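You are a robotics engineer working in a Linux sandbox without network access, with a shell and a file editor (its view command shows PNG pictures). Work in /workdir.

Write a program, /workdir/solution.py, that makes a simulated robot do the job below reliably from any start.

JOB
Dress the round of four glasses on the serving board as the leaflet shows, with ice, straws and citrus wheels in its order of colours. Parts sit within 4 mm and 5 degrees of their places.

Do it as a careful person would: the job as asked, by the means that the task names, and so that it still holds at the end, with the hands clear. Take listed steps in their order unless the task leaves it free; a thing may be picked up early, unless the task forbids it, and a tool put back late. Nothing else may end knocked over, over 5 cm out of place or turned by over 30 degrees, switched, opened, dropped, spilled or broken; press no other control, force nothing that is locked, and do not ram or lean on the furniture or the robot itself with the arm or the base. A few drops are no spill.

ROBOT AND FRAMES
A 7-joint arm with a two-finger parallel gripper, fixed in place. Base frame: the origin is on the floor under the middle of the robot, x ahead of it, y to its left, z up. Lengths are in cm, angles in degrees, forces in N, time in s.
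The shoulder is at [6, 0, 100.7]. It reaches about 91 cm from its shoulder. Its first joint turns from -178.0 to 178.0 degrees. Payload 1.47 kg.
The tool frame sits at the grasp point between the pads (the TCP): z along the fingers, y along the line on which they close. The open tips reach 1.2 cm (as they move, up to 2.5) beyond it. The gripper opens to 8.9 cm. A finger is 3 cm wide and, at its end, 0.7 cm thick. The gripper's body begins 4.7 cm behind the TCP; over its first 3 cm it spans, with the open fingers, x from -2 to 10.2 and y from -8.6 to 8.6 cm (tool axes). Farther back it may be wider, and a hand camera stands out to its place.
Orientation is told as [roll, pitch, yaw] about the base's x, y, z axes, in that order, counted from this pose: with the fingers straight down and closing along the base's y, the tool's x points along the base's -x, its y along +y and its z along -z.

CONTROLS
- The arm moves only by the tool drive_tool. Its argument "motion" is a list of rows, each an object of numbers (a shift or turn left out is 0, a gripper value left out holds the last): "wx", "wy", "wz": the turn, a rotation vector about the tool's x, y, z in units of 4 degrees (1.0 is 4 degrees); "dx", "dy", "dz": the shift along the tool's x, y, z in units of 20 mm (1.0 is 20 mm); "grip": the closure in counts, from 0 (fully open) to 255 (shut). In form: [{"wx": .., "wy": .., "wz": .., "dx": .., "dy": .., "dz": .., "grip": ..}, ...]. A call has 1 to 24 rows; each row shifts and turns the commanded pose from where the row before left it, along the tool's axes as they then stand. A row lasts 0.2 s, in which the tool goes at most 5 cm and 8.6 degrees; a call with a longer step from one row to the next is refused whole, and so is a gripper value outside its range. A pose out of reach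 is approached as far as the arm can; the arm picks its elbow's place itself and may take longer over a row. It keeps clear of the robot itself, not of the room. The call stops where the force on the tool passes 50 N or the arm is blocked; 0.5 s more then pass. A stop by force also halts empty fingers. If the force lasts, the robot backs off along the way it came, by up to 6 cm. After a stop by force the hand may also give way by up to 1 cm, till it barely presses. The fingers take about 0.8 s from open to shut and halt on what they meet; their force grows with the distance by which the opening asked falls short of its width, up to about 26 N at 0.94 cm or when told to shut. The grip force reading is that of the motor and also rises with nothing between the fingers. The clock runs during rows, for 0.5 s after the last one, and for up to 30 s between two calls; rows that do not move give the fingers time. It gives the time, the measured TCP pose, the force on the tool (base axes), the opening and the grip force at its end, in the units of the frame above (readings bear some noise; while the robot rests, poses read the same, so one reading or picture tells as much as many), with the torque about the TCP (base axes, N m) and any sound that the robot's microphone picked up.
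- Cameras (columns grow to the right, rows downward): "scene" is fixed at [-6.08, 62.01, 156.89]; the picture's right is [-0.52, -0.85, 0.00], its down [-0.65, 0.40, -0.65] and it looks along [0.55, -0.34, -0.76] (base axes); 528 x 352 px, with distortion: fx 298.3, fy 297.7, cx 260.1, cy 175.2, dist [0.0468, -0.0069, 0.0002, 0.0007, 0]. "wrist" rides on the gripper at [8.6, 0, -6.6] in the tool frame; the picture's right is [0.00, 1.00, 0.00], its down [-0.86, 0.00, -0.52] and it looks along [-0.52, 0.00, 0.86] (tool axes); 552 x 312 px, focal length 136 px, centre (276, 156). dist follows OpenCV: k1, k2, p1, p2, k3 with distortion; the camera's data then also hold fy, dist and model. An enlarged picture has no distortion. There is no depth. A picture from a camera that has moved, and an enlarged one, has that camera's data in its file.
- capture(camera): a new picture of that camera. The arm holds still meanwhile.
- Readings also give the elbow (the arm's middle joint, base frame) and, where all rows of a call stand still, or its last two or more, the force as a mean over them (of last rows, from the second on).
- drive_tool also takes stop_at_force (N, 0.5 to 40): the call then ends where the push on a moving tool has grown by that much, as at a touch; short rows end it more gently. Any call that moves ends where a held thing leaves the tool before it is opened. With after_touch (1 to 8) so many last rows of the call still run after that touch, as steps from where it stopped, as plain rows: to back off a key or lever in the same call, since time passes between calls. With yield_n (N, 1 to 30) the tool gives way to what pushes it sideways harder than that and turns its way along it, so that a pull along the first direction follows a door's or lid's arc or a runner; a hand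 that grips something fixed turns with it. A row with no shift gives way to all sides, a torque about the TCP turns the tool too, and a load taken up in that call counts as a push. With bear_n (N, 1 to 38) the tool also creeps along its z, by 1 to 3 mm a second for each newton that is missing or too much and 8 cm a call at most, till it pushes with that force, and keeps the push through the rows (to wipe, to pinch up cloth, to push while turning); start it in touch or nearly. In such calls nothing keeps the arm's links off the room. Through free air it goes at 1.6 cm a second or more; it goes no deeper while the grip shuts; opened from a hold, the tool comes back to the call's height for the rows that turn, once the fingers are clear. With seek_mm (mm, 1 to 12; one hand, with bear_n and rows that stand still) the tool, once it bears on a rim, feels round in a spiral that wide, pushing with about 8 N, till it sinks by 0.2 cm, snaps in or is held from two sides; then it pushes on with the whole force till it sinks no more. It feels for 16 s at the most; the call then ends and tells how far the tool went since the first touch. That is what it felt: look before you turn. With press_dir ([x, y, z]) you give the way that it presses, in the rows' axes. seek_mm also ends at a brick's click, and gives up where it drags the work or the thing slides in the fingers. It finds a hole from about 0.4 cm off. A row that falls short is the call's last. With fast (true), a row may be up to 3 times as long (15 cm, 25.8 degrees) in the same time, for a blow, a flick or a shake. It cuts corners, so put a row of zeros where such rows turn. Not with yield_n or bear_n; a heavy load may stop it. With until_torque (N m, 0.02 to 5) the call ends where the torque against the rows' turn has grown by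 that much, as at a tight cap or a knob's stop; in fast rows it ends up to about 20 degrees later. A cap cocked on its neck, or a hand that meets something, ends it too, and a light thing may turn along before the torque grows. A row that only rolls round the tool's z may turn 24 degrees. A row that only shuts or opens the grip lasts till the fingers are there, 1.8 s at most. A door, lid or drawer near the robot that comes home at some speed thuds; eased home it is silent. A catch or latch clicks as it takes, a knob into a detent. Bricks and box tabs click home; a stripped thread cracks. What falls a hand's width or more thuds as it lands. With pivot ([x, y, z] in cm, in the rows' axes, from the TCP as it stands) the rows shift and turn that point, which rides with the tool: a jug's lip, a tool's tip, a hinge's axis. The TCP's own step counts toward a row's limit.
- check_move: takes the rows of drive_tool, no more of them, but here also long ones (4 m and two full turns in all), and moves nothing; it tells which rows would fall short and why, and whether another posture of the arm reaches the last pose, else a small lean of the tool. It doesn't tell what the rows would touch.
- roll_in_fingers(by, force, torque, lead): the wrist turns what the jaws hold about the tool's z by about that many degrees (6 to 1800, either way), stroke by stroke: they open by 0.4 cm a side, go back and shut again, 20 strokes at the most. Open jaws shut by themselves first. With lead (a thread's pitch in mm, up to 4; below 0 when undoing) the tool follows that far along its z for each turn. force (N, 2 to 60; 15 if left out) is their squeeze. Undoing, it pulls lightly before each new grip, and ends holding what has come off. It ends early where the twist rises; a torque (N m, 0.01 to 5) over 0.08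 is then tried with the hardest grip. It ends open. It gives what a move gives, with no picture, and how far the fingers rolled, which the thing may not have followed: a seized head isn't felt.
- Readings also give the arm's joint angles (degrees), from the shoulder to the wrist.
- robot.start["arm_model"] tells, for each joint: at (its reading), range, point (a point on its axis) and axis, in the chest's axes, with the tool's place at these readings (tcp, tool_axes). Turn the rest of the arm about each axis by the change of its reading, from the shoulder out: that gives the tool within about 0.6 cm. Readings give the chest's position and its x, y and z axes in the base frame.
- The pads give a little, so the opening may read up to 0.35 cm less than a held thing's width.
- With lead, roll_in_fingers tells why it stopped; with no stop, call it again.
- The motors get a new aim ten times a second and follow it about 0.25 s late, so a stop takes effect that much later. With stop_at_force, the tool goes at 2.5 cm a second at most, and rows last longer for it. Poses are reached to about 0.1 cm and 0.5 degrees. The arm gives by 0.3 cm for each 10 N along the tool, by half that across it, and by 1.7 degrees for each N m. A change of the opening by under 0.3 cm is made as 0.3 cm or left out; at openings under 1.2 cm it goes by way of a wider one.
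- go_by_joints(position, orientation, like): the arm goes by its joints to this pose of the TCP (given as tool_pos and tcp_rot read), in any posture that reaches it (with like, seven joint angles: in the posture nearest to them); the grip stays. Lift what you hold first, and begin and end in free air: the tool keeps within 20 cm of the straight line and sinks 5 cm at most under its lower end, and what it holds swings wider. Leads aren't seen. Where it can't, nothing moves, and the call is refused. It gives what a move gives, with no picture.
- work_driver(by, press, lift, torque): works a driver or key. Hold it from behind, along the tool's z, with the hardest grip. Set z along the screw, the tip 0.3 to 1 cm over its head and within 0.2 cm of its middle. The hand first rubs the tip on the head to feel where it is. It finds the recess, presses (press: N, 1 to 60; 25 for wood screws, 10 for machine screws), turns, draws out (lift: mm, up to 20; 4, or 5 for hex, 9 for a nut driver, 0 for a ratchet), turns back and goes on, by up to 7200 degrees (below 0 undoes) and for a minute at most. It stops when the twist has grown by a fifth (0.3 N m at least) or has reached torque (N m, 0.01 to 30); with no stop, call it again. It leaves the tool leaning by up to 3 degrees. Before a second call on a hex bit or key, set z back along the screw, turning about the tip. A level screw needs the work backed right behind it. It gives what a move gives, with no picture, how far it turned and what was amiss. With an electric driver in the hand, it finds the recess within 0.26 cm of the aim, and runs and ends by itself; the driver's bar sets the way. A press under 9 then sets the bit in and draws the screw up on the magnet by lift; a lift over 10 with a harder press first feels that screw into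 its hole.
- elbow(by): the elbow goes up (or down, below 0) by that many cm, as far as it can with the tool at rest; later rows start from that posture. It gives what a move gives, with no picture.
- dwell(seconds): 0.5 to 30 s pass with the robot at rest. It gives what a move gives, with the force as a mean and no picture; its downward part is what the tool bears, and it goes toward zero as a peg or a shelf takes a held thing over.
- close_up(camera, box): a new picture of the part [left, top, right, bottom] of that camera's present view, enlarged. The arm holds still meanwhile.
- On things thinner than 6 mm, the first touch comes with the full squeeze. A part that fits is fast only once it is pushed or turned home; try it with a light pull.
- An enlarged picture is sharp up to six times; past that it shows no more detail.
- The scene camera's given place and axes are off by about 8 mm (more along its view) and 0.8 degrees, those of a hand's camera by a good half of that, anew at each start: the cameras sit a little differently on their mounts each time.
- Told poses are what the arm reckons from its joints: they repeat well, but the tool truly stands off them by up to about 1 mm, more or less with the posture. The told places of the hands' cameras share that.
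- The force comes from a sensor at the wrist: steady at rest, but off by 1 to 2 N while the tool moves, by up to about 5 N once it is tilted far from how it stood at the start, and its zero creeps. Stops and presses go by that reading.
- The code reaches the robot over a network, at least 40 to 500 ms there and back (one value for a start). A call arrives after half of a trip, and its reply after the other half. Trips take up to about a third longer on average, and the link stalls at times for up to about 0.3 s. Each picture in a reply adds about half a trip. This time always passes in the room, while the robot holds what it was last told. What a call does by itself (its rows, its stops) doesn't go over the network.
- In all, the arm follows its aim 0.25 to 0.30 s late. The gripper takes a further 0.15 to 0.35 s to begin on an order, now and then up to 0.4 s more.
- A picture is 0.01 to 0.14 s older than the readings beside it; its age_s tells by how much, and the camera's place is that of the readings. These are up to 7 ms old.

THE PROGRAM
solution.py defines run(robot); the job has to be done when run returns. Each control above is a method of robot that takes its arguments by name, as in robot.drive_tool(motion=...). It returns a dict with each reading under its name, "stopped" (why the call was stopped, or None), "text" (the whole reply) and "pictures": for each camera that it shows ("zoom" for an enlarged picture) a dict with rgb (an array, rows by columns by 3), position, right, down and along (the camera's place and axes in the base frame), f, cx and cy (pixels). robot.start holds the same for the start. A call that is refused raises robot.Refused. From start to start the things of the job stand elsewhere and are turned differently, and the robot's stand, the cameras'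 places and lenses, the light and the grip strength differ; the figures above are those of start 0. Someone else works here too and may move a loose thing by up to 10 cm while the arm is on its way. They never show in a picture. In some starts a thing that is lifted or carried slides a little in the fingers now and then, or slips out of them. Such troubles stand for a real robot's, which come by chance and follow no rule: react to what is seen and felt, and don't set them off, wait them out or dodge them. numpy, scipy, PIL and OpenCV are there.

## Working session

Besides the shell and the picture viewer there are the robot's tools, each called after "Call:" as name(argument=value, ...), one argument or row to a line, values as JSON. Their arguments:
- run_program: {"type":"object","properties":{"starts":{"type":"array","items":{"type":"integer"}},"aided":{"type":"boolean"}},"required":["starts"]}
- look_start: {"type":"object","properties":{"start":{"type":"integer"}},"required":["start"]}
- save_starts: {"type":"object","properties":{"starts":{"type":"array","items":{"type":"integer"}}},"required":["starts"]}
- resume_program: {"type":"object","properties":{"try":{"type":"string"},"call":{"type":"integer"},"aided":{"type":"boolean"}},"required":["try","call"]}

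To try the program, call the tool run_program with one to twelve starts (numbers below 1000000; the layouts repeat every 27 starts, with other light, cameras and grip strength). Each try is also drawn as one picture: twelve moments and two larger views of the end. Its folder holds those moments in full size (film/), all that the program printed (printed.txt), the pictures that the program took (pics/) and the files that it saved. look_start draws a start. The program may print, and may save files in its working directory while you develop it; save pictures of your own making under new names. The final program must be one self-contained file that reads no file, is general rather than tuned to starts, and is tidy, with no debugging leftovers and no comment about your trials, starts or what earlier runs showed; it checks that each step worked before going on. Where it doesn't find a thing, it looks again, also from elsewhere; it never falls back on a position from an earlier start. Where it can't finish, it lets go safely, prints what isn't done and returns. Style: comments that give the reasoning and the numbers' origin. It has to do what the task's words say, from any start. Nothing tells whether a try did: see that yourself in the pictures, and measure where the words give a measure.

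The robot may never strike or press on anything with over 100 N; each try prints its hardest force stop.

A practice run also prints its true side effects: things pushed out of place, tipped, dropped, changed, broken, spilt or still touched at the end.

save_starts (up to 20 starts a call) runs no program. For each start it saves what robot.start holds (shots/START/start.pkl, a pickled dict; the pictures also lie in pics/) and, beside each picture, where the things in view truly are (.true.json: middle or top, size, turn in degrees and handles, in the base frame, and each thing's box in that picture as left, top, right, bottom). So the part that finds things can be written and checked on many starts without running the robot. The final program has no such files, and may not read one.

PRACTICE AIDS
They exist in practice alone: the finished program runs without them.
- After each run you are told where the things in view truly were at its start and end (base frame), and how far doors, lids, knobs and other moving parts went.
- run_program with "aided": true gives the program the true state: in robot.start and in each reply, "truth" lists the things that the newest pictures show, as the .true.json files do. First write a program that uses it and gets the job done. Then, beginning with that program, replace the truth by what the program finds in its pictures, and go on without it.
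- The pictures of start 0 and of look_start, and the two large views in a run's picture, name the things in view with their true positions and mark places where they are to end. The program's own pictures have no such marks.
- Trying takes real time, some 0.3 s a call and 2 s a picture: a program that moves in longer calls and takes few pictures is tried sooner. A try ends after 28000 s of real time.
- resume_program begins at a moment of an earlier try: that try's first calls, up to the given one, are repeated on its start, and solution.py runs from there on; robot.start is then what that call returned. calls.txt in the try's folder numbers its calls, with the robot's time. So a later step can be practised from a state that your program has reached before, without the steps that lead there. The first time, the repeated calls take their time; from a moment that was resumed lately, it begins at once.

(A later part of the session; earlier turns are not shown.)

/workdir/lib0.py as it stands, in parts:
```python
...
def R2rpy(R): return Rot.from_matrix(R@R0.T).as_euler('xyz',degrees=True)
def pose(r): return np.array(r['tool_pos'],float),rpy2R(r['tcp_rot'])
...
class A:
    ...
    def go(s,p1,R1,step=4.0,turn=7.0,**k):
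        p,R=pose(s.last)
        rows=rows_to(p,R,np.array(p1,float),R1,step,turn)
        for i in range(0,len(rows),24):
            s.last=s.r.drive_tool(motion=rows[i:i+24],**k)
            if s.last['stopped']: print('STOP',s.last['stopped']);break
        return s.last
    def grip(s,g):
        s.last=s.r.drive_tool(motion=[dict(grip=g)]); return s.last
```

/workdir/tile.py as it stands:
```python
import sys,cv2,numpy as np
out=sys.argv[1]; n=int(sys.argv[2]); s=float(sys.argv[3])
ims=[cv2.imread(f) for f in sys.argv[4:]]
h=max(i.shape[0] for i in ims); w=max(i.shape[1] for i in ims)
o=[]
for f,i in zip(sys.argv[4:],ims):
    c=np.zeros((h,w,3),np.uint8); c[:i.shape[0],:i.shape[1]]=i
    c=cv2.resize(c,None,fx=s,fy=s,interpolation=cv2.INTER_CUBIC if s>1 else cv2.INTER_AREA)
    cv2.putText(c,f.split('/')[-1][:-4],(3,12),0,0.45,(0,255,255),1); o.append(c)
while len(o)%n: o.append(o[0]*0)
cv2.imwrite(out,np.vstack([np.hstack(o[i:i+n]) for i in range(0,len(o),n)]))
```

View /workdir/v/a.png

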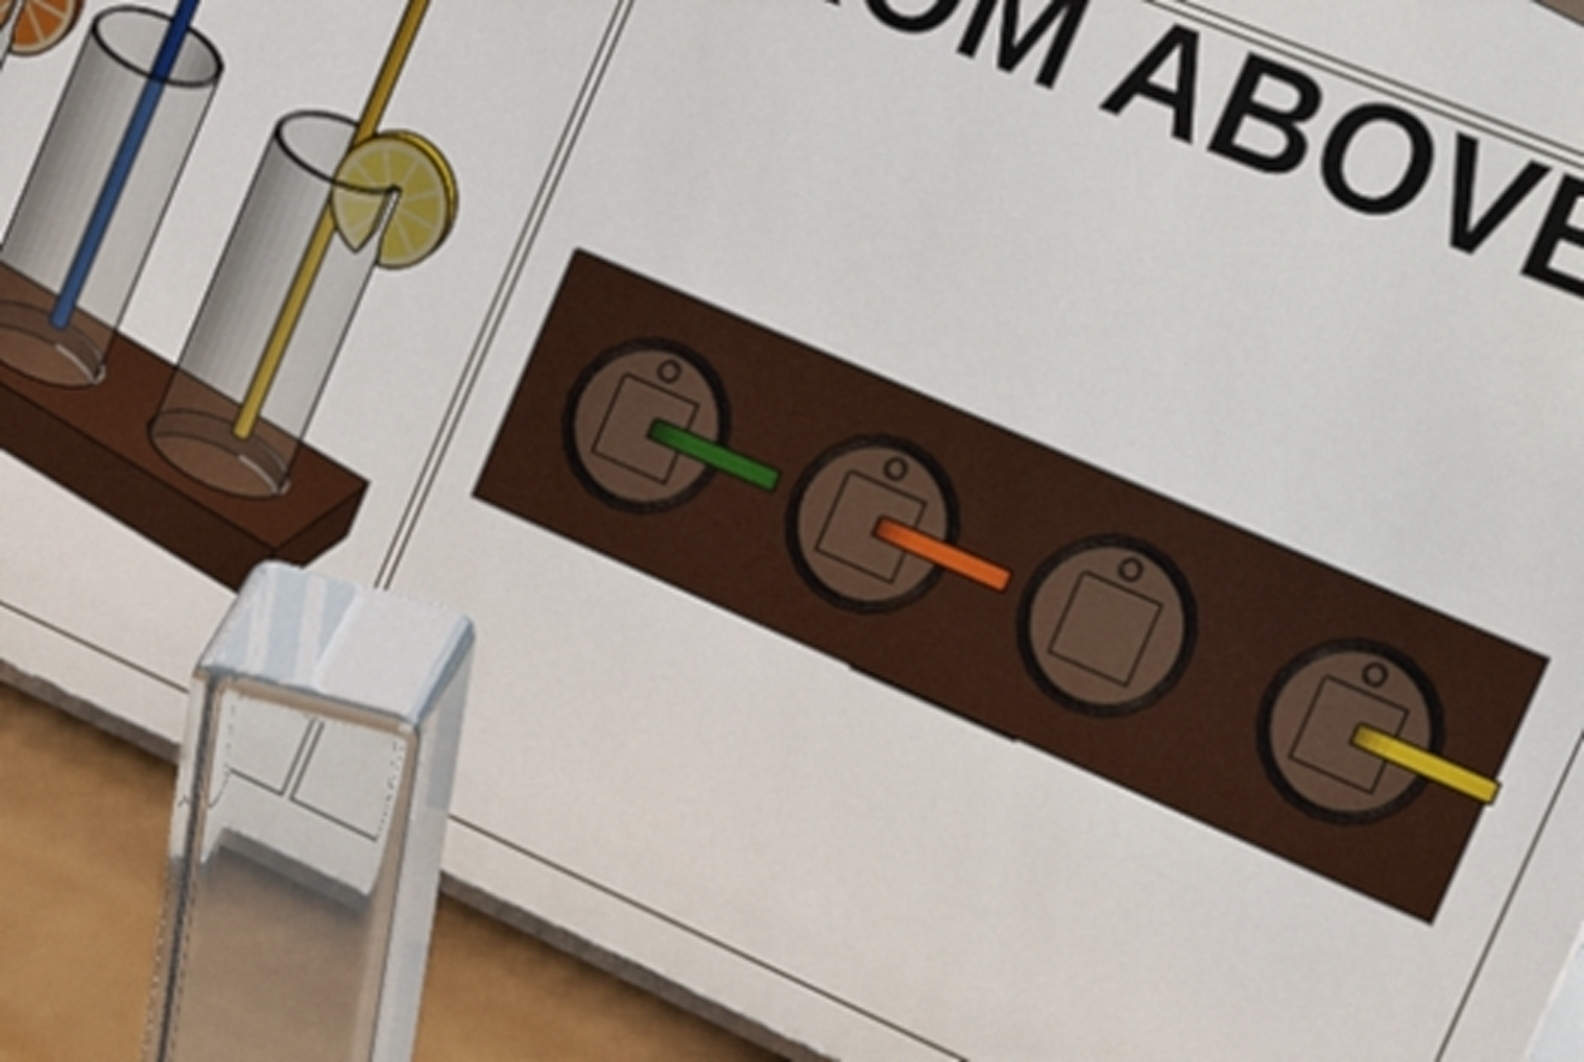

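```bash
cd /workdir; cat > rect.py <<'EOF'
import pickle,cv2,numpy as np
im=cv2.imread('v/a.png')
src=np.float32([[578,248],[1550,659],[1433,924],[473,494]])
S=40
dst=np.float32([[-17.5,4.5],[17.5,4.5],[17.5,-4.5],[-17.5,-4.5]])
d=np.float32([[ (x+20)*S,(6-y)*S] for x,y in dst])
H=cv2.getPerspectiveTransform(src,d)
o=cv2.warpPerspective(im,H,(40*S,12*S),flags=cv2.INTER_CUBIC)
o=np.clip(o*1.6,0,255).astype(np.uint8)
for x in range(-20,21): cv2.line(o,((x+20)*S,6*S-4),((x+20)*S,6*S+4),(0,255,255),1)
for cx in (-12.3,-4.1,4.1,12.3):
    for y in range(-4,5): cv2.line(o,(int((cx+20)*S)-4,(6-y)*S),(int((cx+20)*S)+4,(6-y)*S),(0,255,0),1)
cv2.imwrite('v/b.png',o)
EOF
python3 rect.py
```

```text
(no output)
```

View /workdir/v/b.png

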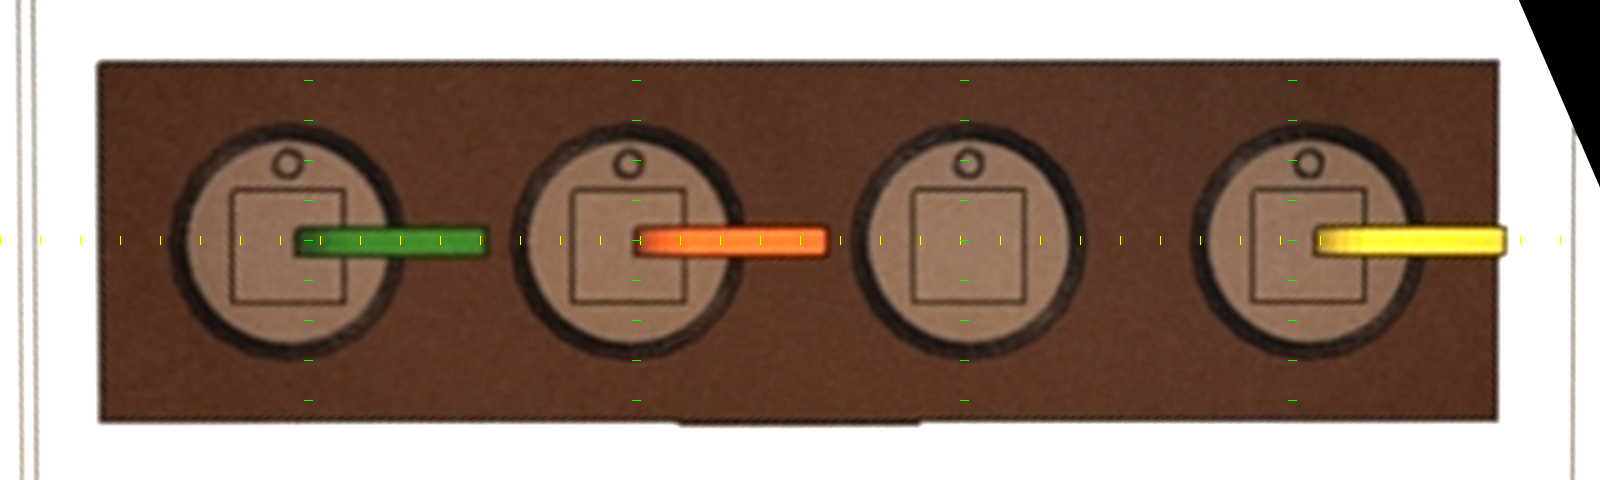

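```bash
cd /workdir; python3 -c "import torch" ; python3 -c "import sklearn"; python3 -c "import numba"; which gcc g++ clang; python3 --version; pip list 2>/dev/null | head -40
cat >> lib0.py <<'EOF'
def toolR(az,lean):
    a,l=np.radians(az),np.radians(lean)
    z=np.array([np.sin(l)*np.cos(a),np.sin(l)*np.sin(a),-np.cos(l)]); x=np.array([np.cos(l)*np.cos(a),np.cos(l)*np.sin(a),np.sin(l)])
    return np.stack([x,np.cross(z,x),z],1)
def proj(p,X):
    d=np.asarray(X,float)-p['position']; z=d@p['along']; return np.stack([d@p['right']/z*p['f']+p['cx'],d@p['down']/z*p['f']+p['cy']],-1)
def zoom(robot,cam,pic,X,k):
    u,v=proj(pic,X); h,w=pic['rgb'].shape[:2]
    l=int(np.clip(u-w/k/2,0,w-w/k)); t=int(np.clip(v-h/k/2,0,h-h/k))
    return robot.close_up(camera=cam,box=[l,t,int(l+w/k),int(t+h/k)])
def azim(p): return np.degrees(np.arctan2(p[1],p[0]-6))
EOF
cat lib0.py > solution.py; cat >> solution.py <<'EOF'
import time
def run(robot):
    a=A(robot); T=robot.start['truth']
    print(type(T), T.keys() if isinstance(T,dict) else T[0])
    if isinstance(T,dict): T=T.get('things',T.get('scene'))
    sc=robot.start['pictures']['scene']
    b=np.array([t for t in T if 'board' in t['name']][0]['centre'])
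    p,R=pose(a.last)
    a.go([p[0],p[1],112],R)
    az=azim(b)
    q=np.array([6+40*np.cos(np.radians(az)),40*np.sin(np.radians(az)),108])
    a.last=robot.go_by_joints(position=q.tolist(),orientation=R2rpy(toolR(az,0)).tolist(),like=[az,0,0,90,0,90,0]); print(a.last['text'])
    t=time.time()
    for g in (0,128,255):
        r=a.grip(g); print(g,r['grip_width'],r['grasp_force'],r['clock'])
        zoom(robot,'scene',sc,q+[0,0,3],5)
        robot.capture(camera='wrist')
    print(time.time()-t)
    a.grip(0)
    a.go(q,toolR(az+90,0)); zoom(robot,'scene',sc,q+[0,0,6],3);a.go(q,toolR(az+45,0)); zoom(robot,'scene',sc,q+[0,0,6],3)
    a.go([b[0]-3,b[1]-3,103],toolR(az,31)); print(a.last['text'])
    w=robot.capture(camera='wrist')['pictures']['wrist']
    zoom(robot,'wrist',w,b,2)
    for t in T:
        if 'glass' in t['name'] or 'ice' in t['name'] or 'lemon' in t['name']:
            c=np.array(t['centre']); az=azim(c)
            a.go([c[0]-3*np.cos(np.radians(az)),c[1]-3*np.sin(np.radians(az)),101],toolR(az,31))
            w=robot.capture(camera='wrist')['pictures']['wrist']
            zoom(robot,'wrist',w,c,3)
    print(robot.check_move(motion=[dict(dz=20),dict(dz=20)]))
EOF
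```

```text
Python 3.13.15Traceback (most recent call last):
  File "<string>", line 1, in <module>
    import torch
ModuleNotFoundError: No module named 'torch'
Traceback (most recent call last):
  File "<string>", line 1, in <module>
    import sklearn
ModuleNotFoundError: No module named 'sklearn'
Traceback (most recent call last):
  File "<string>", line 1, in <module>
    import numba
ModuleNotFoundError: No module named 'numba'
which: no gcc in (/usr/local/sbin:/usr/local/bin:/usr/sbin:/usr/bin:/sbin:/bin)
which: no g++ in (/usr/local/sbin:/usr/local/bin:/usr/sbin:/usr/bin:/sbin:/bin)
which: no clang in (/usr/local/sbin:/usr/local/bin:/usr/sbin:/usr/bin:/sbin:/bin)
```

Call:
run_program(
  starts=[4],
  aided=true,
)

```text
start 4: the program ran to its end; ended at 60 s after 47 calls; force stops 0; side effects: none; picture: runs/005_start4/film.png
truly, at the start (base frame, cm): serving board middle [43.2, 40.8, 75.1], turned -42.0 degrees; collins glass middle [12.2, 41.3, 80.7], turned 58.0 degrees; long ice block middle [51.6, 45.3, 78.4], turned 140.0 degrees; cocktail straw middle [65.7, 15.3, 84.3], turned 134.0 degrees; lime wheel middle [63.6, 23.1, 78.4], turned -46.0 degrees; collins glass middle [8.2, 54.2, 81.3], turned -152.0 degrees; long ice block middle [58.9, 38.2, 78.4], turned -120.0 degrees; cocktail straw middle [57.1, 6.9, 84.3], turned 134.0 degrees; orange wheel middle [53.6, 13.3, 78.4], turned -46.0 degrees; collins glass middle [20.6, 55.1, 81.3], turned -91.0 degrees; long ice block middle [42.1, 57.4, 78.4], turned -136.0 degrees; cocktail straw middle [69.9, 19.5, 84.3], turned 134.0 degrees; collins glass middle [35.5, 65.8, 81.1], turned -6.0 degrees; long ice block middle [35.0, 19.5, 78.4], turned 6.0 degrees; cocktail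 straw middle [61.4, 11.1, 84.3], turned 134.0 degrees; lemon wheel middle [58.6, 18.2, 78.4], turned -46.0 degrees
truly, at the end (base frame, cm): serving board middle [43.2, 40.8, 75.1], turned -42.0 degrees; collins glass middle [12.2, 41.3, 80.7], turned 58.0 degrees; long ice block middle [51.6, 45.3, 78.4], turned 140.0 degrees; cocktail straw middle [65.7, 15.3, 84.3], turned 134.0 degrees; lime wheel middle [63.6, 23.1, 78.4], turned -46.0 degrees; collins glass middle [8.2, 54.2, 81.3], turned -152.0 degrees; long ice block middle [58.9, 38.2, 78.4], turned -120.0 degrees; cocktail straw middle [57.1, 6.9, 84.3], turned 134.0 degrees; orange wheel middle [53.6, 13.3, 78.4], turned -46.0 degrees; collins glass middle [20.6, 55.1, 81.3], turned -91.0 degrees; long ice block middle [42.1, 57.4, 78.4], turned -136.0 degrees; cocktail straw middle [69.9, 19.5, 84.3], turned 134.0 degrees; collins glass middle [35.5, 65.8, 81.1], turned -6.0 degrees; long ice block middle [35.0, 19.5, 78.4], turned 6.0 degrees; cocktail straw middle [61.4, 11.1, 84.3], turned 134.0 degrees; lemon wheel middle [58.6, 18.2, 78.4], turned -46.0 degrees
ped': None, 'text': 'would fall short: row 2 (row 2: the arm is stretched; short by 29.4 cm and 0.0 degrees; no clear posture reaches the last pose from here)', 'would fall short': 'row 2 (row 2: the arm is stretched; short by 29.4 cm and 0.0 degrees; no clear posture reaches the last pose from here)', 'truth': [{'name': 'serving board', 'centre': [43.2, 40.8, 75.1], 'size': [35.0, 9.1, 2.2], 'yaw': -42.0, 'tilt': 0, 'foot_top_z': [74.0, 76.2]}, {'name': 'collins glass', 'centre': [12.2, 41.3, 80.7], 'size': [5.5, 5.5, 13.5], 'yaw': 58.0, 'tilt': 0, 'foot_top_z': [74.0, 87.5]}, {'name': 'long ice block', 'centre': [51.6, 45.3, 78.4], 'size':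 [2.8, 2.8, 8.8], 'yaw': 140.0, 'tilt': 0, 'foot_top_z': [74.0, 82.8]}, {'name': 'cocktail straw', 'centre': [65.7, 15.3, 84.3], 'size': [0.7, 0.7, 19.0], 'yaw': 134.0, 'tilt': 0, 'foot_top_z': [74.8, 93.8]}, {'name': 'lime wheel', 'centre': [63.6, 23.1, 78.4], 'size': [4.8, 0.7, 4.7], 'yaw': -46.0, 'tilt': 0, 'foot_top_z': [76.1, 80.8]}, {'name': 'collins glass', 'centre': [8.2, 54.2, 81.3], 'size': [5.5, 5.5, 13.5], 'yaw': -152.0, 'tilt': 0, 'foot_top_z': [74.6, 88.1]}, {'name': 'long ice block', 'centre': [58.9, 38.2, 78.4], 'size': [2.8, 2.8, 8.8], 'yaw': -120.0, 'tilt': 0, 'foot_top_z': [74.0, 82.8]}, {'name': 'cocktail straw', 'centre': [57.1, 6.9, 84.3], 'size': [0.7, 0.7, 19.0], 'yaw': 134.0, 'tilt': 0, 'foot_top_z': [74.8, 93.8]}, {'name': 'orange wheel', 'centre': [53.6, 13.3, 78.4], 'size': [4.8, 0.7, 4.7], 'yaw': -46.0, 'tilt': 0, 'foot_top_z': [76.1, 80.8]}, {'name': 'collins glass', 'centre': [20.6, 55.1, 81.3], 'size': [5.5, 5.5, 13.5], 'yaw': -91.0, 'tilt': 0, 'foot_top_z': [74.6, 88.1]}, {'name': 'long ice block', 'centre': [42.1, 57.4, 78.4], 'size': [2.8, 2.8, 8.8], 'yaw': -136.0, 'tilt': 0, 'foot_top_z': [74.0, 82.8]}, {'name': 'cocktail straw', 'centre': [69.9, 19.5, 84.3], 'size': [0.7, 0.7, 19.0], 'yaw': 134.0, 'tilt': 0, 'foot_top_z': [74.8, 93.8]}, {'name': 'collins glass', 'centre': [35.5, 65.8, 81.1], 'size': [5.5, 5.5, 13.5], 'yaw': -6.0, 'tilt': 11, 'foot_top_z': [73.7, 88.5]}, {'name': 'long ice block', 'centre': [35.0, 19.5, 78.4], 'size': [2.8, 2.8, 8.8], 'yaw': 6.0, 'tilt': 0, 'foot_top_z': [74.0, 82.8]}, {'name': 'cocktail straw', 'centre': [61.4, 11.1, 84.3], 'size': [0.7, 0.7, 19.0], 'yaw': 134.0, 'tilt': 0, 'foot_top_z': [74.8, 93.8]}, {'name': 'lemon wheel', 'centre': [58.6, 18.2, 78.4], 'size': [4.8, 0.7, 4.7], 'yaw': -46.0, 'tilt':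 0, 'foot_top_z': [76.1, 80.8]}], 'pictures': {}}
```

```bash
cd /workdir; cut -c1-150 runs/005_start4/printed.txt | grep -v -e chest -e torque | head -30; ls runs/005_start4/pics/*.png | xargs -n1 basename | tr '\n' ' '; P=(runs/005_start4/pics/*.png); python3 tile.py v/z.png 3 1 ${P[@]:2:12};  python3 tile.py v/z2.png 3 1 ${P[@]:14:15}
```

```text
<class 'list'> {'name': 'serving board', 'centre': [43.2, 40.8, 75.1], 'size': [35.0, 9.1, 2.2], 'yaw': -42.0, 'tilt': 0, 'foot_top_z': [74.0, 76.2]}
clock: 4.7
tool_pos: [32.92, 29.51, 107.96]
tcp_rot: [-0.1, 0.1, -132.2]
contact_force: [0.3, 0.1, 0.3]
grip_width: 8.89
grasp_force: 0.2
joint angles: [45.0, -15.5, 2.2, 114.5, 0.7, 80.8, -0.7]
elbow: [3.89, -1.8, 130.32]
0 8.89 0.0 5.8
128 4.41 0.2 8.6
255 0.0 22.2 11.4
6.9364190101623535
clock: 24.1
tool_pos: [40.19, 37.82, 102.97]
tcp_rot: [0.0, 31.0, -132.2]
contact_force: [1.0, -0.3, -1.0]
grip_width: 8.89
grasp_force: 0.0
joint angles: [43.4, -13.7, 4.4, 133.3, 2.0, 29.4, -1.4]
elbow: [4.41, -0.99, 130.4]
joints allow a turn about the tool's z of: [200.0, -220.0]
{'stopped': None, 'text': 'would fall short: row 2 (row 2: the arm is stretched; short by 29.4 cm and 0.0 degrees; no clear posture reaches the last p
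000_scene.png 000_wrist.png 005_zoom.png 006_wrist.png 008_zoom.png 009_wrist.png 012_zoom.png 013_wrist.png 017_zoom.png 019_zoom.png 022_wrist.png 023_zoom.png 025_wrist.png 026_zoom.png 029_wrist.png 030_zoom.png 032_wrist.png 033_zoom.png 036_wrist.png 037_zoom.png 040_wrist.png 041_zoom.png 043_wrist.png 044_zoom.png 047_wrist.png 048_zoom.png 050_wrist.png 051_zoom.png 054_wrist.png 055_zoom.png 
```

View /workdir/v/z.png

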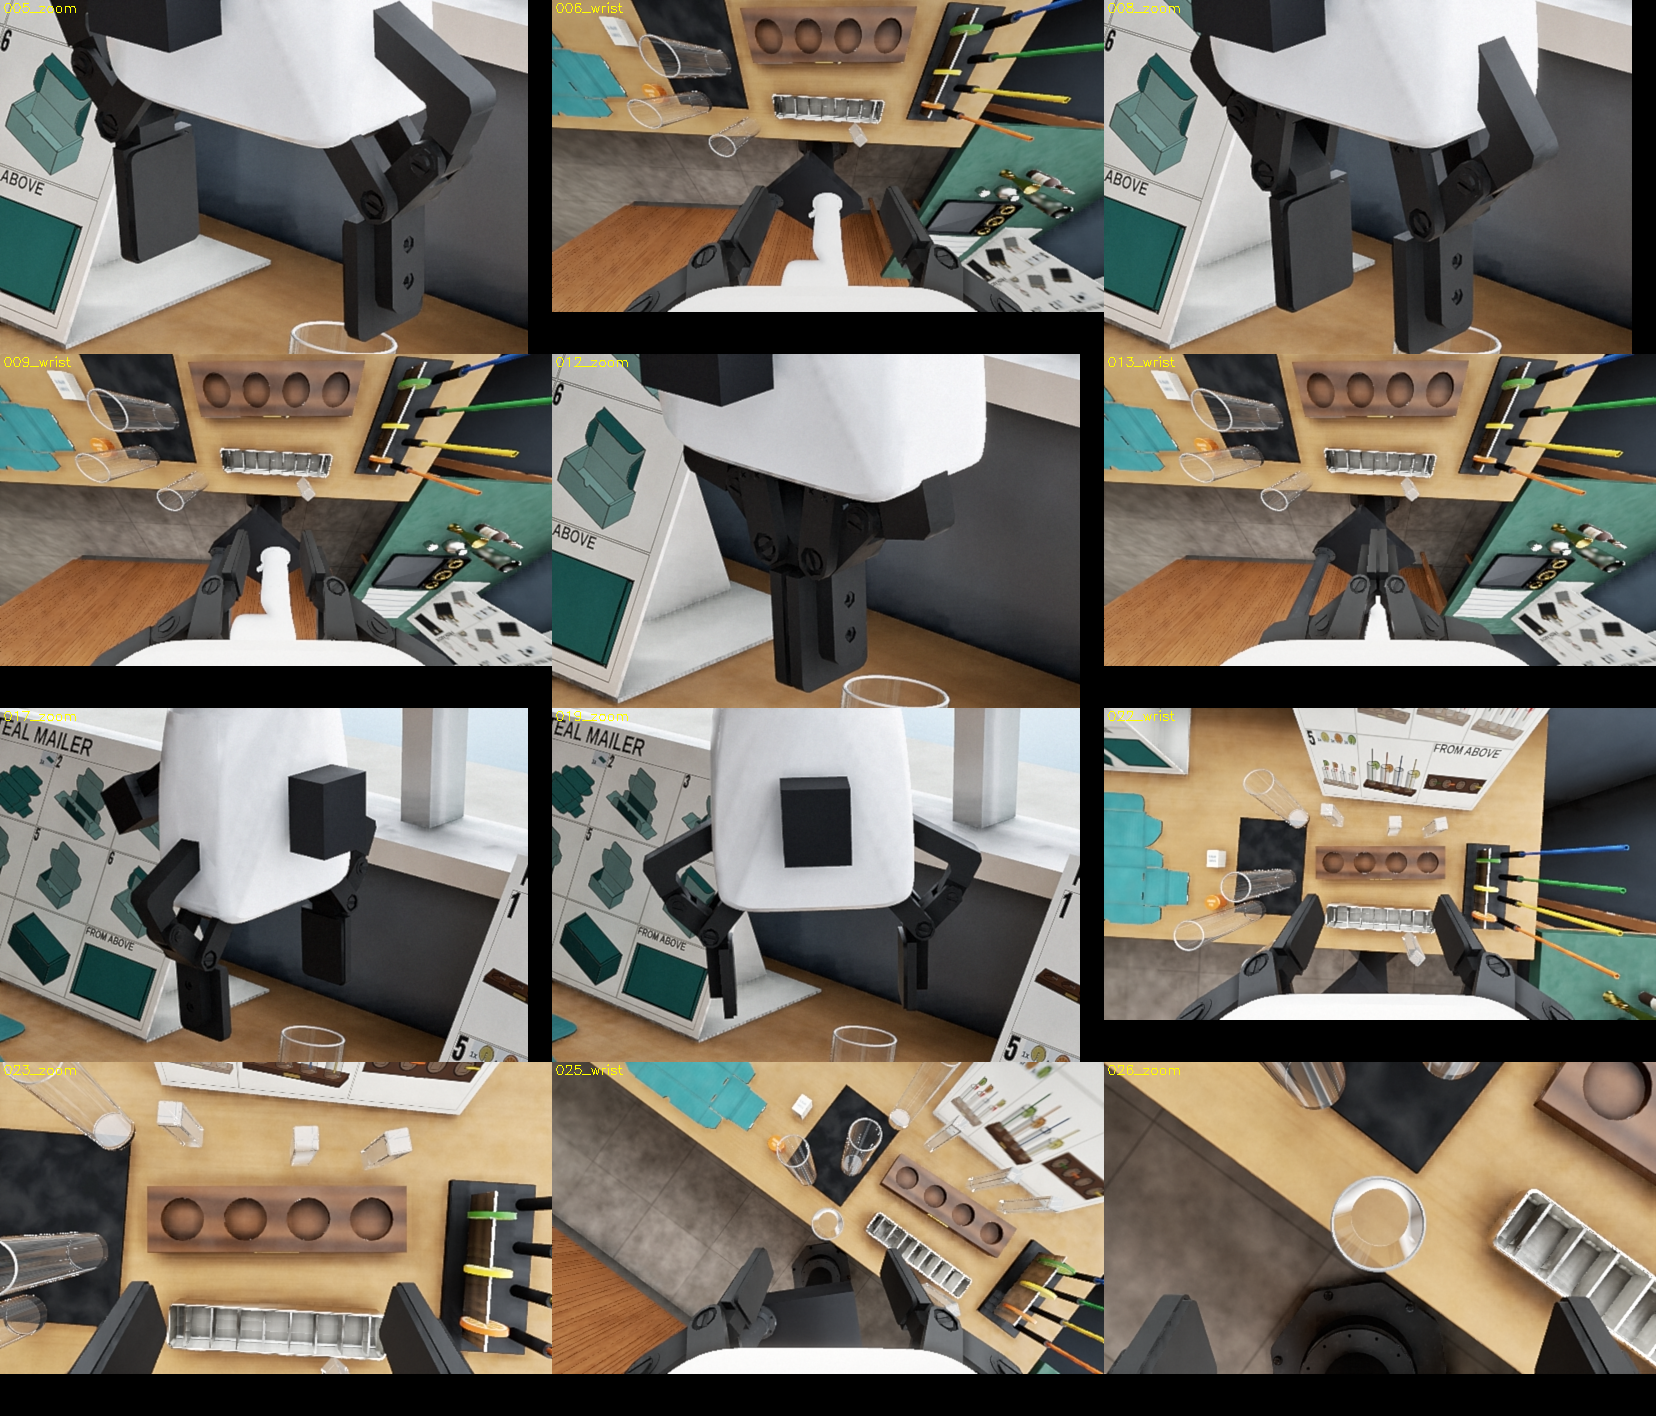

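View /workdir/v/z2.png

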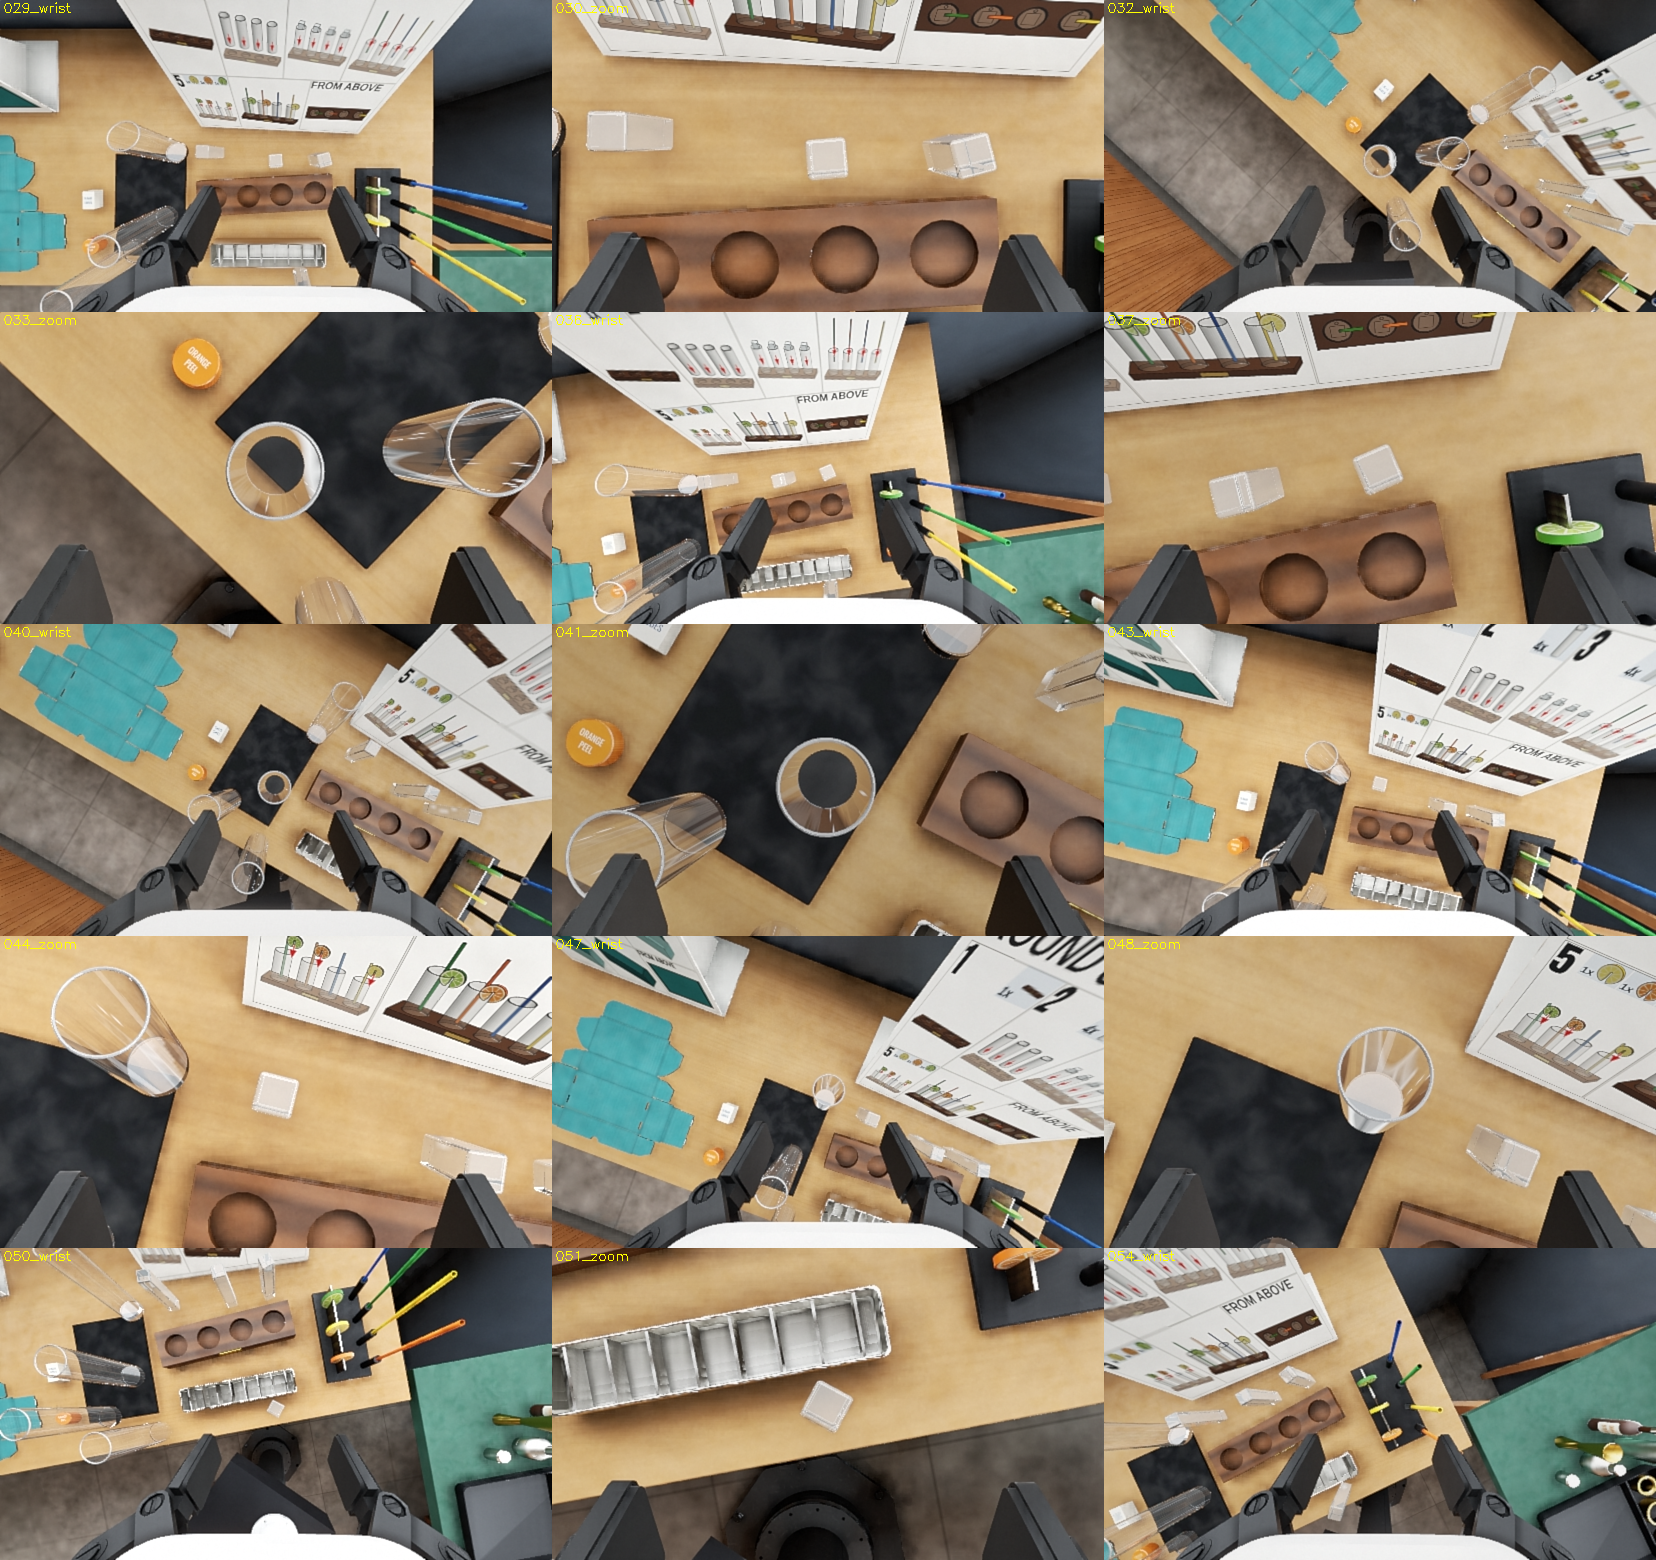

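```bash
cd /workdir; cat >> lib0.py <<'EOF'
def U(az): return np.array([np.cos(np.radians(az)),np.sin(np.radians(az)),0])
def wrap(a,m=360): return (a+m/2)%m-m/2
def tip(w): return 1.2+1.3*np.sqrt(max(0,1-(w/8.9)**2.0))**1.6
def cnt(w): return int(np.clip(round(255*(1-w/8.88)),0,255))
Z=np.array([0,0,1.])
class Ex(A):
    def init(s):
        s.T=s.r.start['truth']
        b=[t for t in s.T if 'board' in t['name']][0]; s.b=np.array(b['centre']); s.by=b['yaw']
        if U(s.by+90)@(s.b-[6,0,0])<0: s.by+=180
    def cup(s,i): 
        c=s.b+U(s.by)*8.5*(i-1.5); return np.array([c[0],c[1],0])
    def truth(s): 
        s.T=s.r.capture(camera='scene')['truth']; return s.T
    def near(s,name,p):
        T=s.truth(); return min([t for t in T if name in t['name']],key=lambda t:np.linalg.norm(np.array(t['centre'])[:2]-p[:2]))
    def rel(s,t,i):
        d=np.array(t['centre'])-s.cup(i); return '%s x %.2f y %.2f z %.2f yaw %.0f tilt %s %s'%(t['name'],d@U(s.by),d@U(s.by+90),d[2],wrap(t['yaw']-s.by,180),t['tilt'],t['foot_top_z'])
    def over(s,p,R,z):
        q,Q=pose(s.last)
        if q[2]<z-.2: s.go([q[0],q[1],z],Q)
        s.go([p[0],p[1],z],R)
    def home(s):
        p,R=pose(s.last); s.go([p[0],p[1],112],R); az=azim(s.b)
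        s.last=s.r.go_by_joints(position=(U(az)*40+[6,0,108]).tolist(),orientation=R2rpy(toolR(az,0)).tolist(),like=[az,0,0,90,0,90,0])
    def look(s,X,k=3):
        w=s.r.capture(camera='wrist')['pictures']['wrist']; zoom(s.r,'wrist',w,X,k)
    def sz(s,X,k=5): zoom(s.r,'scene',s.r.start['pictures']['scene'],X,k)
    def p(s,m): r=s.last; print(m,r['clock'],r['tool_pos'],r['contact_force'],r['ft_torque'],r['grip_width'],r['grasp_force'],r['stopped'])
EOF
cat lib0.py > solution.py; cat >> solution.py <<'EOF'
def run(robot):
    a=Ex(robot); a.init(); a.home()
    G=[t for t in a.T if 'glass' in t['name']]; G.sort(key=lambda t:t['tilt'])
    for i,t in enumerate(G):
        c=np.array(t['centre']); top=c+[0,0,6.75]; R=toolR(azim(c),25)
        if t['tilt']: R=toolR(a.by+90,25); top=top+U(a.by+150)*1.2
        g=top-Z*1.5
        a.over(g,R,104); a.go(g,R); a.grip(255); a.p('grip')
        a.go(g+Z*17,R); a.p('lift'); print(a.rel(a.near('glass',c),i))
        R=toolR(a.by+90,25); q=a.cup(i)
        a.over(q,R,104); a.go(q+Z*89.5,R); a.look(q+Z*82,1.5); a.sz(q+Z*84,4); t=a.near('glass',q); print(a.rel(t,i))
        q=q-(np.array(t['centre'])-q)*[1,1,0]; a.go(q+Z*89,R)
        a.go(q+Z*86,R,step=.3,stop_at_force=5); a.p('down'); print(a.rel(a.near('glass',q),i))
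        a.grip(cnt(7.2)); a.go(q+Z*104,R); a.grip(0); print(a.rel(a.near('glass',q),i))
    I=[t for t in a.T if 'ice' in t['name']]
    for i,(t,lean,dep) in enumerate(zip(I,(0,30,15,0),(.8,1.4,1.0,1.2))):
        c=np.array(t['centre']); top=c+[0,0,4.4]; az=azim(c)+wrap(t['yaw']-azim(c),90); R=toolR(az,lean)
        low=R@[-1.2*(lean>0),0,tip(2.8)]; 
        g=top-Z*dep-low*[0.6,0.6,1]
        if lean==0: g=top-Z*dep+Z*tip(2.8)
        a.over(g,R,104); a.grip(cnt(5)); a.go(g,R); a.grip(255); a.p('grip'); a.sz(top,6)
        off=R.T@(top-g)
        a.go(g+Z*18,R); R=toolR(a.by+90,lean); q=a.cup(i)-U(a.by+90)*.1
        a.over(q-R@off,R,104); a.go(q-R@off+Z*99,R); t=a.near('ice',q); print(a.rel(t,i)); a.look(q+Z*92,2)
        q=q-(np.array(t['centre'])-q)*[1,1,0]; a.go(q-R@off+Z*99,R)
        a.go(q-R@off+Z*92,R)
        a.go(q-R@off+Z*88,R,step=.3,stop_at_force=2); a.p('down'); print(a.rel(a.near('ice',q),i)); a.sz(q+Z*88,6)
        p,_=pose(a.last); a.go(p+Z*.2,R)
        a.grip(cnt(3.8)); print(a.last['text'][-100:]); a.go(p+Z*8,R); print('END',a.rel(a.near('ice',q),i))
        a.go(q+Z*96-U(a.by+90)*3.9,toolR(a.by+90,31)); a.look(q+Z*85,4)
EOF
```

```text
(no output)
```

Call:
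run_program(
  starts=[4],
  aided=true,
)

```text
start 4: the program ran to its end; ended at 248 s after 177 calls; force stops 0; side effects: none; picture: runs/006_start4/film.png
truly, at the start (base frame, cm): serving board middle [43.2, 40.8, 75.1], turned -42.0 degrees; collins glass middle [12.2, 41.3, 80.7], turned 58.0 degrees; long ice block middle [51.6, 45.3, 78.4], turned 140.0 degrees; cocktail straw middle [65.7, 15.3, 84.3], turned 134.0 degrees; lime wheel middle [63.6, 23.1, 78.4], turned -46.0 degrees; collins glass middle [8.2, 54.2, 81.3], turned -152.0 degrees; long ice block middle [58.9, 38.2, 78.4], turned -120.0 degrees; cocktail straw middle [57.1, 6.9, 84.3], turned 134.0 degrees; orange wheel middle [53.6, 13.3, 78.4], turned -46.0 degrees; collins glass middle [20.6, 55.1, 81.3], turned -91.0 degrees; long ice block middle [42.1, 57.4, 78.4], turned -136.0 degrees; cocktail straw middle [69.9, 19.5, 84.3], turned 134.0 degrees; collins glass middle [35.5, 65.8, 81.1], turned -6.0 degrees; long ice block middle [35.0, 19.5, 78.4], turned 6.0 degrees; cocktail straw middle [61.4, 11.1, 84.3], turned 134.0 degrees; lemon wheel middle [58.6, 18.2, 78.4], turned -46.0 degrees
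truly, at the end (base frame, cm): serving board middle [43.2, 40.8, 75.1], turned -42.0 degrees; collins glass middle [33.8, 49.2, 81.9], turned 24.0 degrees; cocktail straw middle [65.7, 15.3, 84.3], turned 134.0 degrees; lime wheel middle [63.6, 23.1, 78.4], turned -46.0 degrees; collins glass middle [40.1, 43.6, 81.9], turned 169.0 degrees; long ice block middle [58.8, 42.7, 75.4], turned 166.0 degrees; cocktail straw middle [57.1, 6.9, 84.3], turned 134.0 degrees; orange wheel middle [53.6, 13.3, 78.4], turned -46.0 degrees; collins glass middle [46.2, 37.8, 81.9], turned -117.0 degrees; long ice block middle [46.0, 38.2, 80.8], turned -137.0 degrees; cocktail straw middle [69.9, 19.5, 84.3], turned 134.0 degrees; collins glass middle [57.2, 33.3, 78.9], turned -101.0 degrees; long ice block middle [47.7, 23.5, 75.4], turned 39.0 degrees; cocktail straw middle [61.4, 11.1, 84.3], turned 134.0 degrees; lemon wheel middle [58.6, 18.2, 78.4], turned -46.0 degrees; ice rack middle [33.2, 29.7, 75.5], turned -45.0 degrees
.30 yaw 0 tilt 1 [80.9, 89.7]
hest position: [-0.01, 0.01, 100.72]
chest axes: [[1.0, 0.0, 0.0], [0.0, 1.0, 0.0], [0.0, 0.0, 1.0]]
END long ice block x 0.14 y -0.19 z 80.80 yaw 0 tilt 0 [76.4, 85.2]
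grip 155.4 [58.58, 42.8, 81.07] [0.8, -0.1, -0.5] [0.03, 0.04, 0.01] 0.0 21.4 None
long ice block x -8.36 y -0.19 z 80.80 yaw 0 tilt 0 [76.4, 85.2]
STOP stopped in row 13: the force on the tool changed by as much as was asked; the commanded pose now lies on the row's line, as far along as the tool got
down 170.6 [46.28, 37.97, 90.14] [0.4, -0.8, 0.0] [0.12, 0.03, 0.06] 0.0 21.6 stopped in row 13: the force on the tool changed by as much as was asked; the commanded pose now lies on the row's line, as far along as the tool got
long ice block x 14.57 y 11.85 z 75.40 yaw 28 tilt 90 [74.0, 76.8]
sition: [-0.01, 0.01, 100.72]
chest axes: [[1.0, 0.0, 0.0001], [0.0, 1.0, 0.0], [-0.0001, 0.0, 1.0]]
END long ice block x 14.57 y 11.85 z 75.40 yaw 28 tilt 90 [74.0, 76.8]
grip 189.7 [42.27, 57.55, 84.41] [0.1, -0.7, 0.1] [0.1, 0.0, 0.02] 2.8 27.7 None
long ice block x 0.21 y -0.02 z 94.70 yaw -90 tilt 0 [90.3, 99.1]
STOP stopped in row 12: the force on the tool changed by as much as was asked; the commanded pose now lies on the row's line, as far along as the tool got
down 205.2 [46.35, 38.26, 90.95] [0.2, -0.7, 0.2] [0.07, 0.01, 0.02] 2.8 27.8 stopped in row 12: the force on the tool changed by as much as was asked; the commanded pose now lies on the row's line, as far along as the tool got
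long ice block x -0.14 y 0.07 z 85.00 yaw -90 tilt 0 [80.5, 89.4]
hest position: [-0.01, 0.01, 100.72]
chest axes: [[1.0, 0.0, 0.0], [0.0, 1.0, 0.0], [0.0, 0.0, 1.0]]
END long ice block x -0.43 y -0.06 z 80.80 yaw 85 tilt 0 [76.4, 85.2]
grip 223.5 [34.99, 19.57, 84.05] [0.0, 0.1, 0.0] [0.01, 0.0, 0.01] 2.8 27.8 None
long ice block x 0.14 y 0.03 z 94.60 yaw -90 tilt 1 [90.2, 99.0]
STOP stopped in row 8: the force on the tool changed by as much as was asked; the commanded pose now lies on the row's line, as far along as the tool got
down 239.3 [52.41, 32.16, 91.57] [0.1, -0.4, 0.8] [0.03, 0.02, 0.0] 2.8 27.3 stopped in row 8: the force on the tool changed by as much as was asked; the commanded pose now lies on the row's line, as far along as the tool got
long ice block x -0.02 y -0.24 z 85.90 yaw -90 tilt 0 [81.5, 90.3]
hest position: [-0.01, 0.01, 100.72]
chest axes: [[1.0, 0.0, 0.0], [0.0, 1.0, 0.0], [0.0, 0.0, 1.0]]
END long ice block x -8.93 y -0.06 z 80.80 yaw 85 tilt 0 [76.4, 85.2]
```

```bash
cd /workdir; cut -c1-130 runs/006_start4/printed.txt | grep -v -e hest -e ^STOP | head -32; P=(runs/006_start4/pics/*zoom.png); echo ${#P[@]}; python3 tile.py v/z.png 4 0.75 ${P[@]:0:24}
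```

```text
grip 11.3 [12.25, 41.32, 85.9] [0.0, -0.6, -0.3] [0.11, 0.03, 0.02] 5.39 27.3 None
lift 13.2 [12.31, 41.29, 102.92] [0.7, -0.9, -2.7] [0.17, 0.07, 0.05] 5.39 27.2 None
collins glass x -10.48 y -20.38 z 97.90 yaw -81 tilt 1 [91.1, 104.6]
collins glass x -0.14 y -0.03 z 84.40 yaw 66 tilt 1 [77.6, 91.2]
down 24.9 [33.87, 49.2, 87.13] [0.4, -1.3, -0.5] [0.1, 0.03, 0.06] 5.39 27.7 stopped in row 9: the force on the tool changed by as
collins glass x 0.28 y -0.05 z 82.00 yaw 66 tilt 1 [75.2, 88.8]
collins glass x 0.14 y -0.05 z 81.90 yaw 66 tilt 0 [75.2, 88.7]
grip 37.6 [8.2, 54.23, 86.56] [0.4, -0.1, -0.5] [0.09, 0.04, 0.04] 5.49 27.7 None
lift 39.5 [8.11, 54.17, 103.46] [0.4, -0.3, -2.4] [0.08, 0.04, 0.02] 5.49 28.1 None
collins glass x -30.73 y -13.46 z 98.30 yaw 70 tilt 0 [91.5, 105.1]
collins glass x 0.07 y 0.01 z 84.30 yaw 30 tilt 0 [77.5, 91.0]
down 51.6 [40.09, 43.7, 87.19] [0.4, -0.2, -1.0] [0.11, -0.06, 0.01] 5.49 27.8 stopped in row 9: the force on the tool changed by 
collins glass x 0.07 y 0.01 z 82.00 yaw 30 tilt 0 [75.2, 88.7]
collins glass x 0.07 y 0.01 z 81.90 yaw 31 tilt 0 [75.2, 88.7]
grip 63.9 [20.51, 55.08, 86.57] [0.6, -0.9, -0.5] [0.15, 0.05, 0.04] 5.49 27.7 None
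lift 66.0 [20.57, 55.12, 103.61] [0.3, -0.8, -3.0] [0.17, 0.02, 0.03] 5.49 27.4 None
collins glass x -30.68 y -4.42 z 98.40 yaw -48 tilt 1 [91.6, 105.1]
collins glass x 0.14 y 0.05 z 84.20 yaw -74 tilt 1 [77.4, 91.0]
down 77.7 [46.28, 38.01, 87.26] [0.2, -0.6, -0.6] [0.12, 0.12, 0.06] 5.49 27.3 stopped in row 8: the force on the tool changed by 
collins glass x -0.07 y -0.01 z 82.00 yaw -73 tilt 0 [75.2, 88.7]
collins glass x -0.07 y -0.01 z 81.90 yaw -72 tilt 0 [75.2, 88.7]
grip 93.0 [35.0, 66.97, 86.28] [1.3, -0.6, 0.8] [0.04, -0.04, 0.03] 5.39 27.6 None
lift 95.1 [35.09, 66.9, 103.28] [0.4, -0.2, -2.3] [0.06, 0.02, 0.04] 5.39 27.2 None
collins glass x -36.17 y 13.90 z 98.20 yaw 36 tilt 14 [90.7, 105.6]
collins glass x 0.14 y 0.03 z 84.40 yaw 36 tilt 14 [76.9, 91.9]
down 107.2 [52.55, 32.38, 87.93] [0.9, -0.4, -1.7] [0.07, -0.01, 0.05] 5.39 27.2 stopped in row 7: the force on the tool changed b
collins glass x -0.15 y -0.09 z 82.80 yaw 36 tilt 14 [75.3, 90.3]
collins glass x 0.49 y 6.67 z 79.30 yaw -5 tilt 85 [74.9, 83.7]
grip 120.4 [51.57, 45.27, 84.37] [0.5, -0.1, 0.3] [-0.01, 0.05, 0.01] 2.8 27.7 None
long ice block x 0.00 y -0.04 z 94.70 yaw 0 tilt 1 [90.3, 99.1]
down 134.7 [33.6, 49.19, 91.23] [0.1, -0.3, 0.7] [-0.01, 0.0, 0.01] 2.8 27.6 stopped in row 10: the force on the tool changed by a
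long ice block x -0.00 y -0.18 z 85.30 yaw 0 tilt 1 [80.9, 89.7]
24
```

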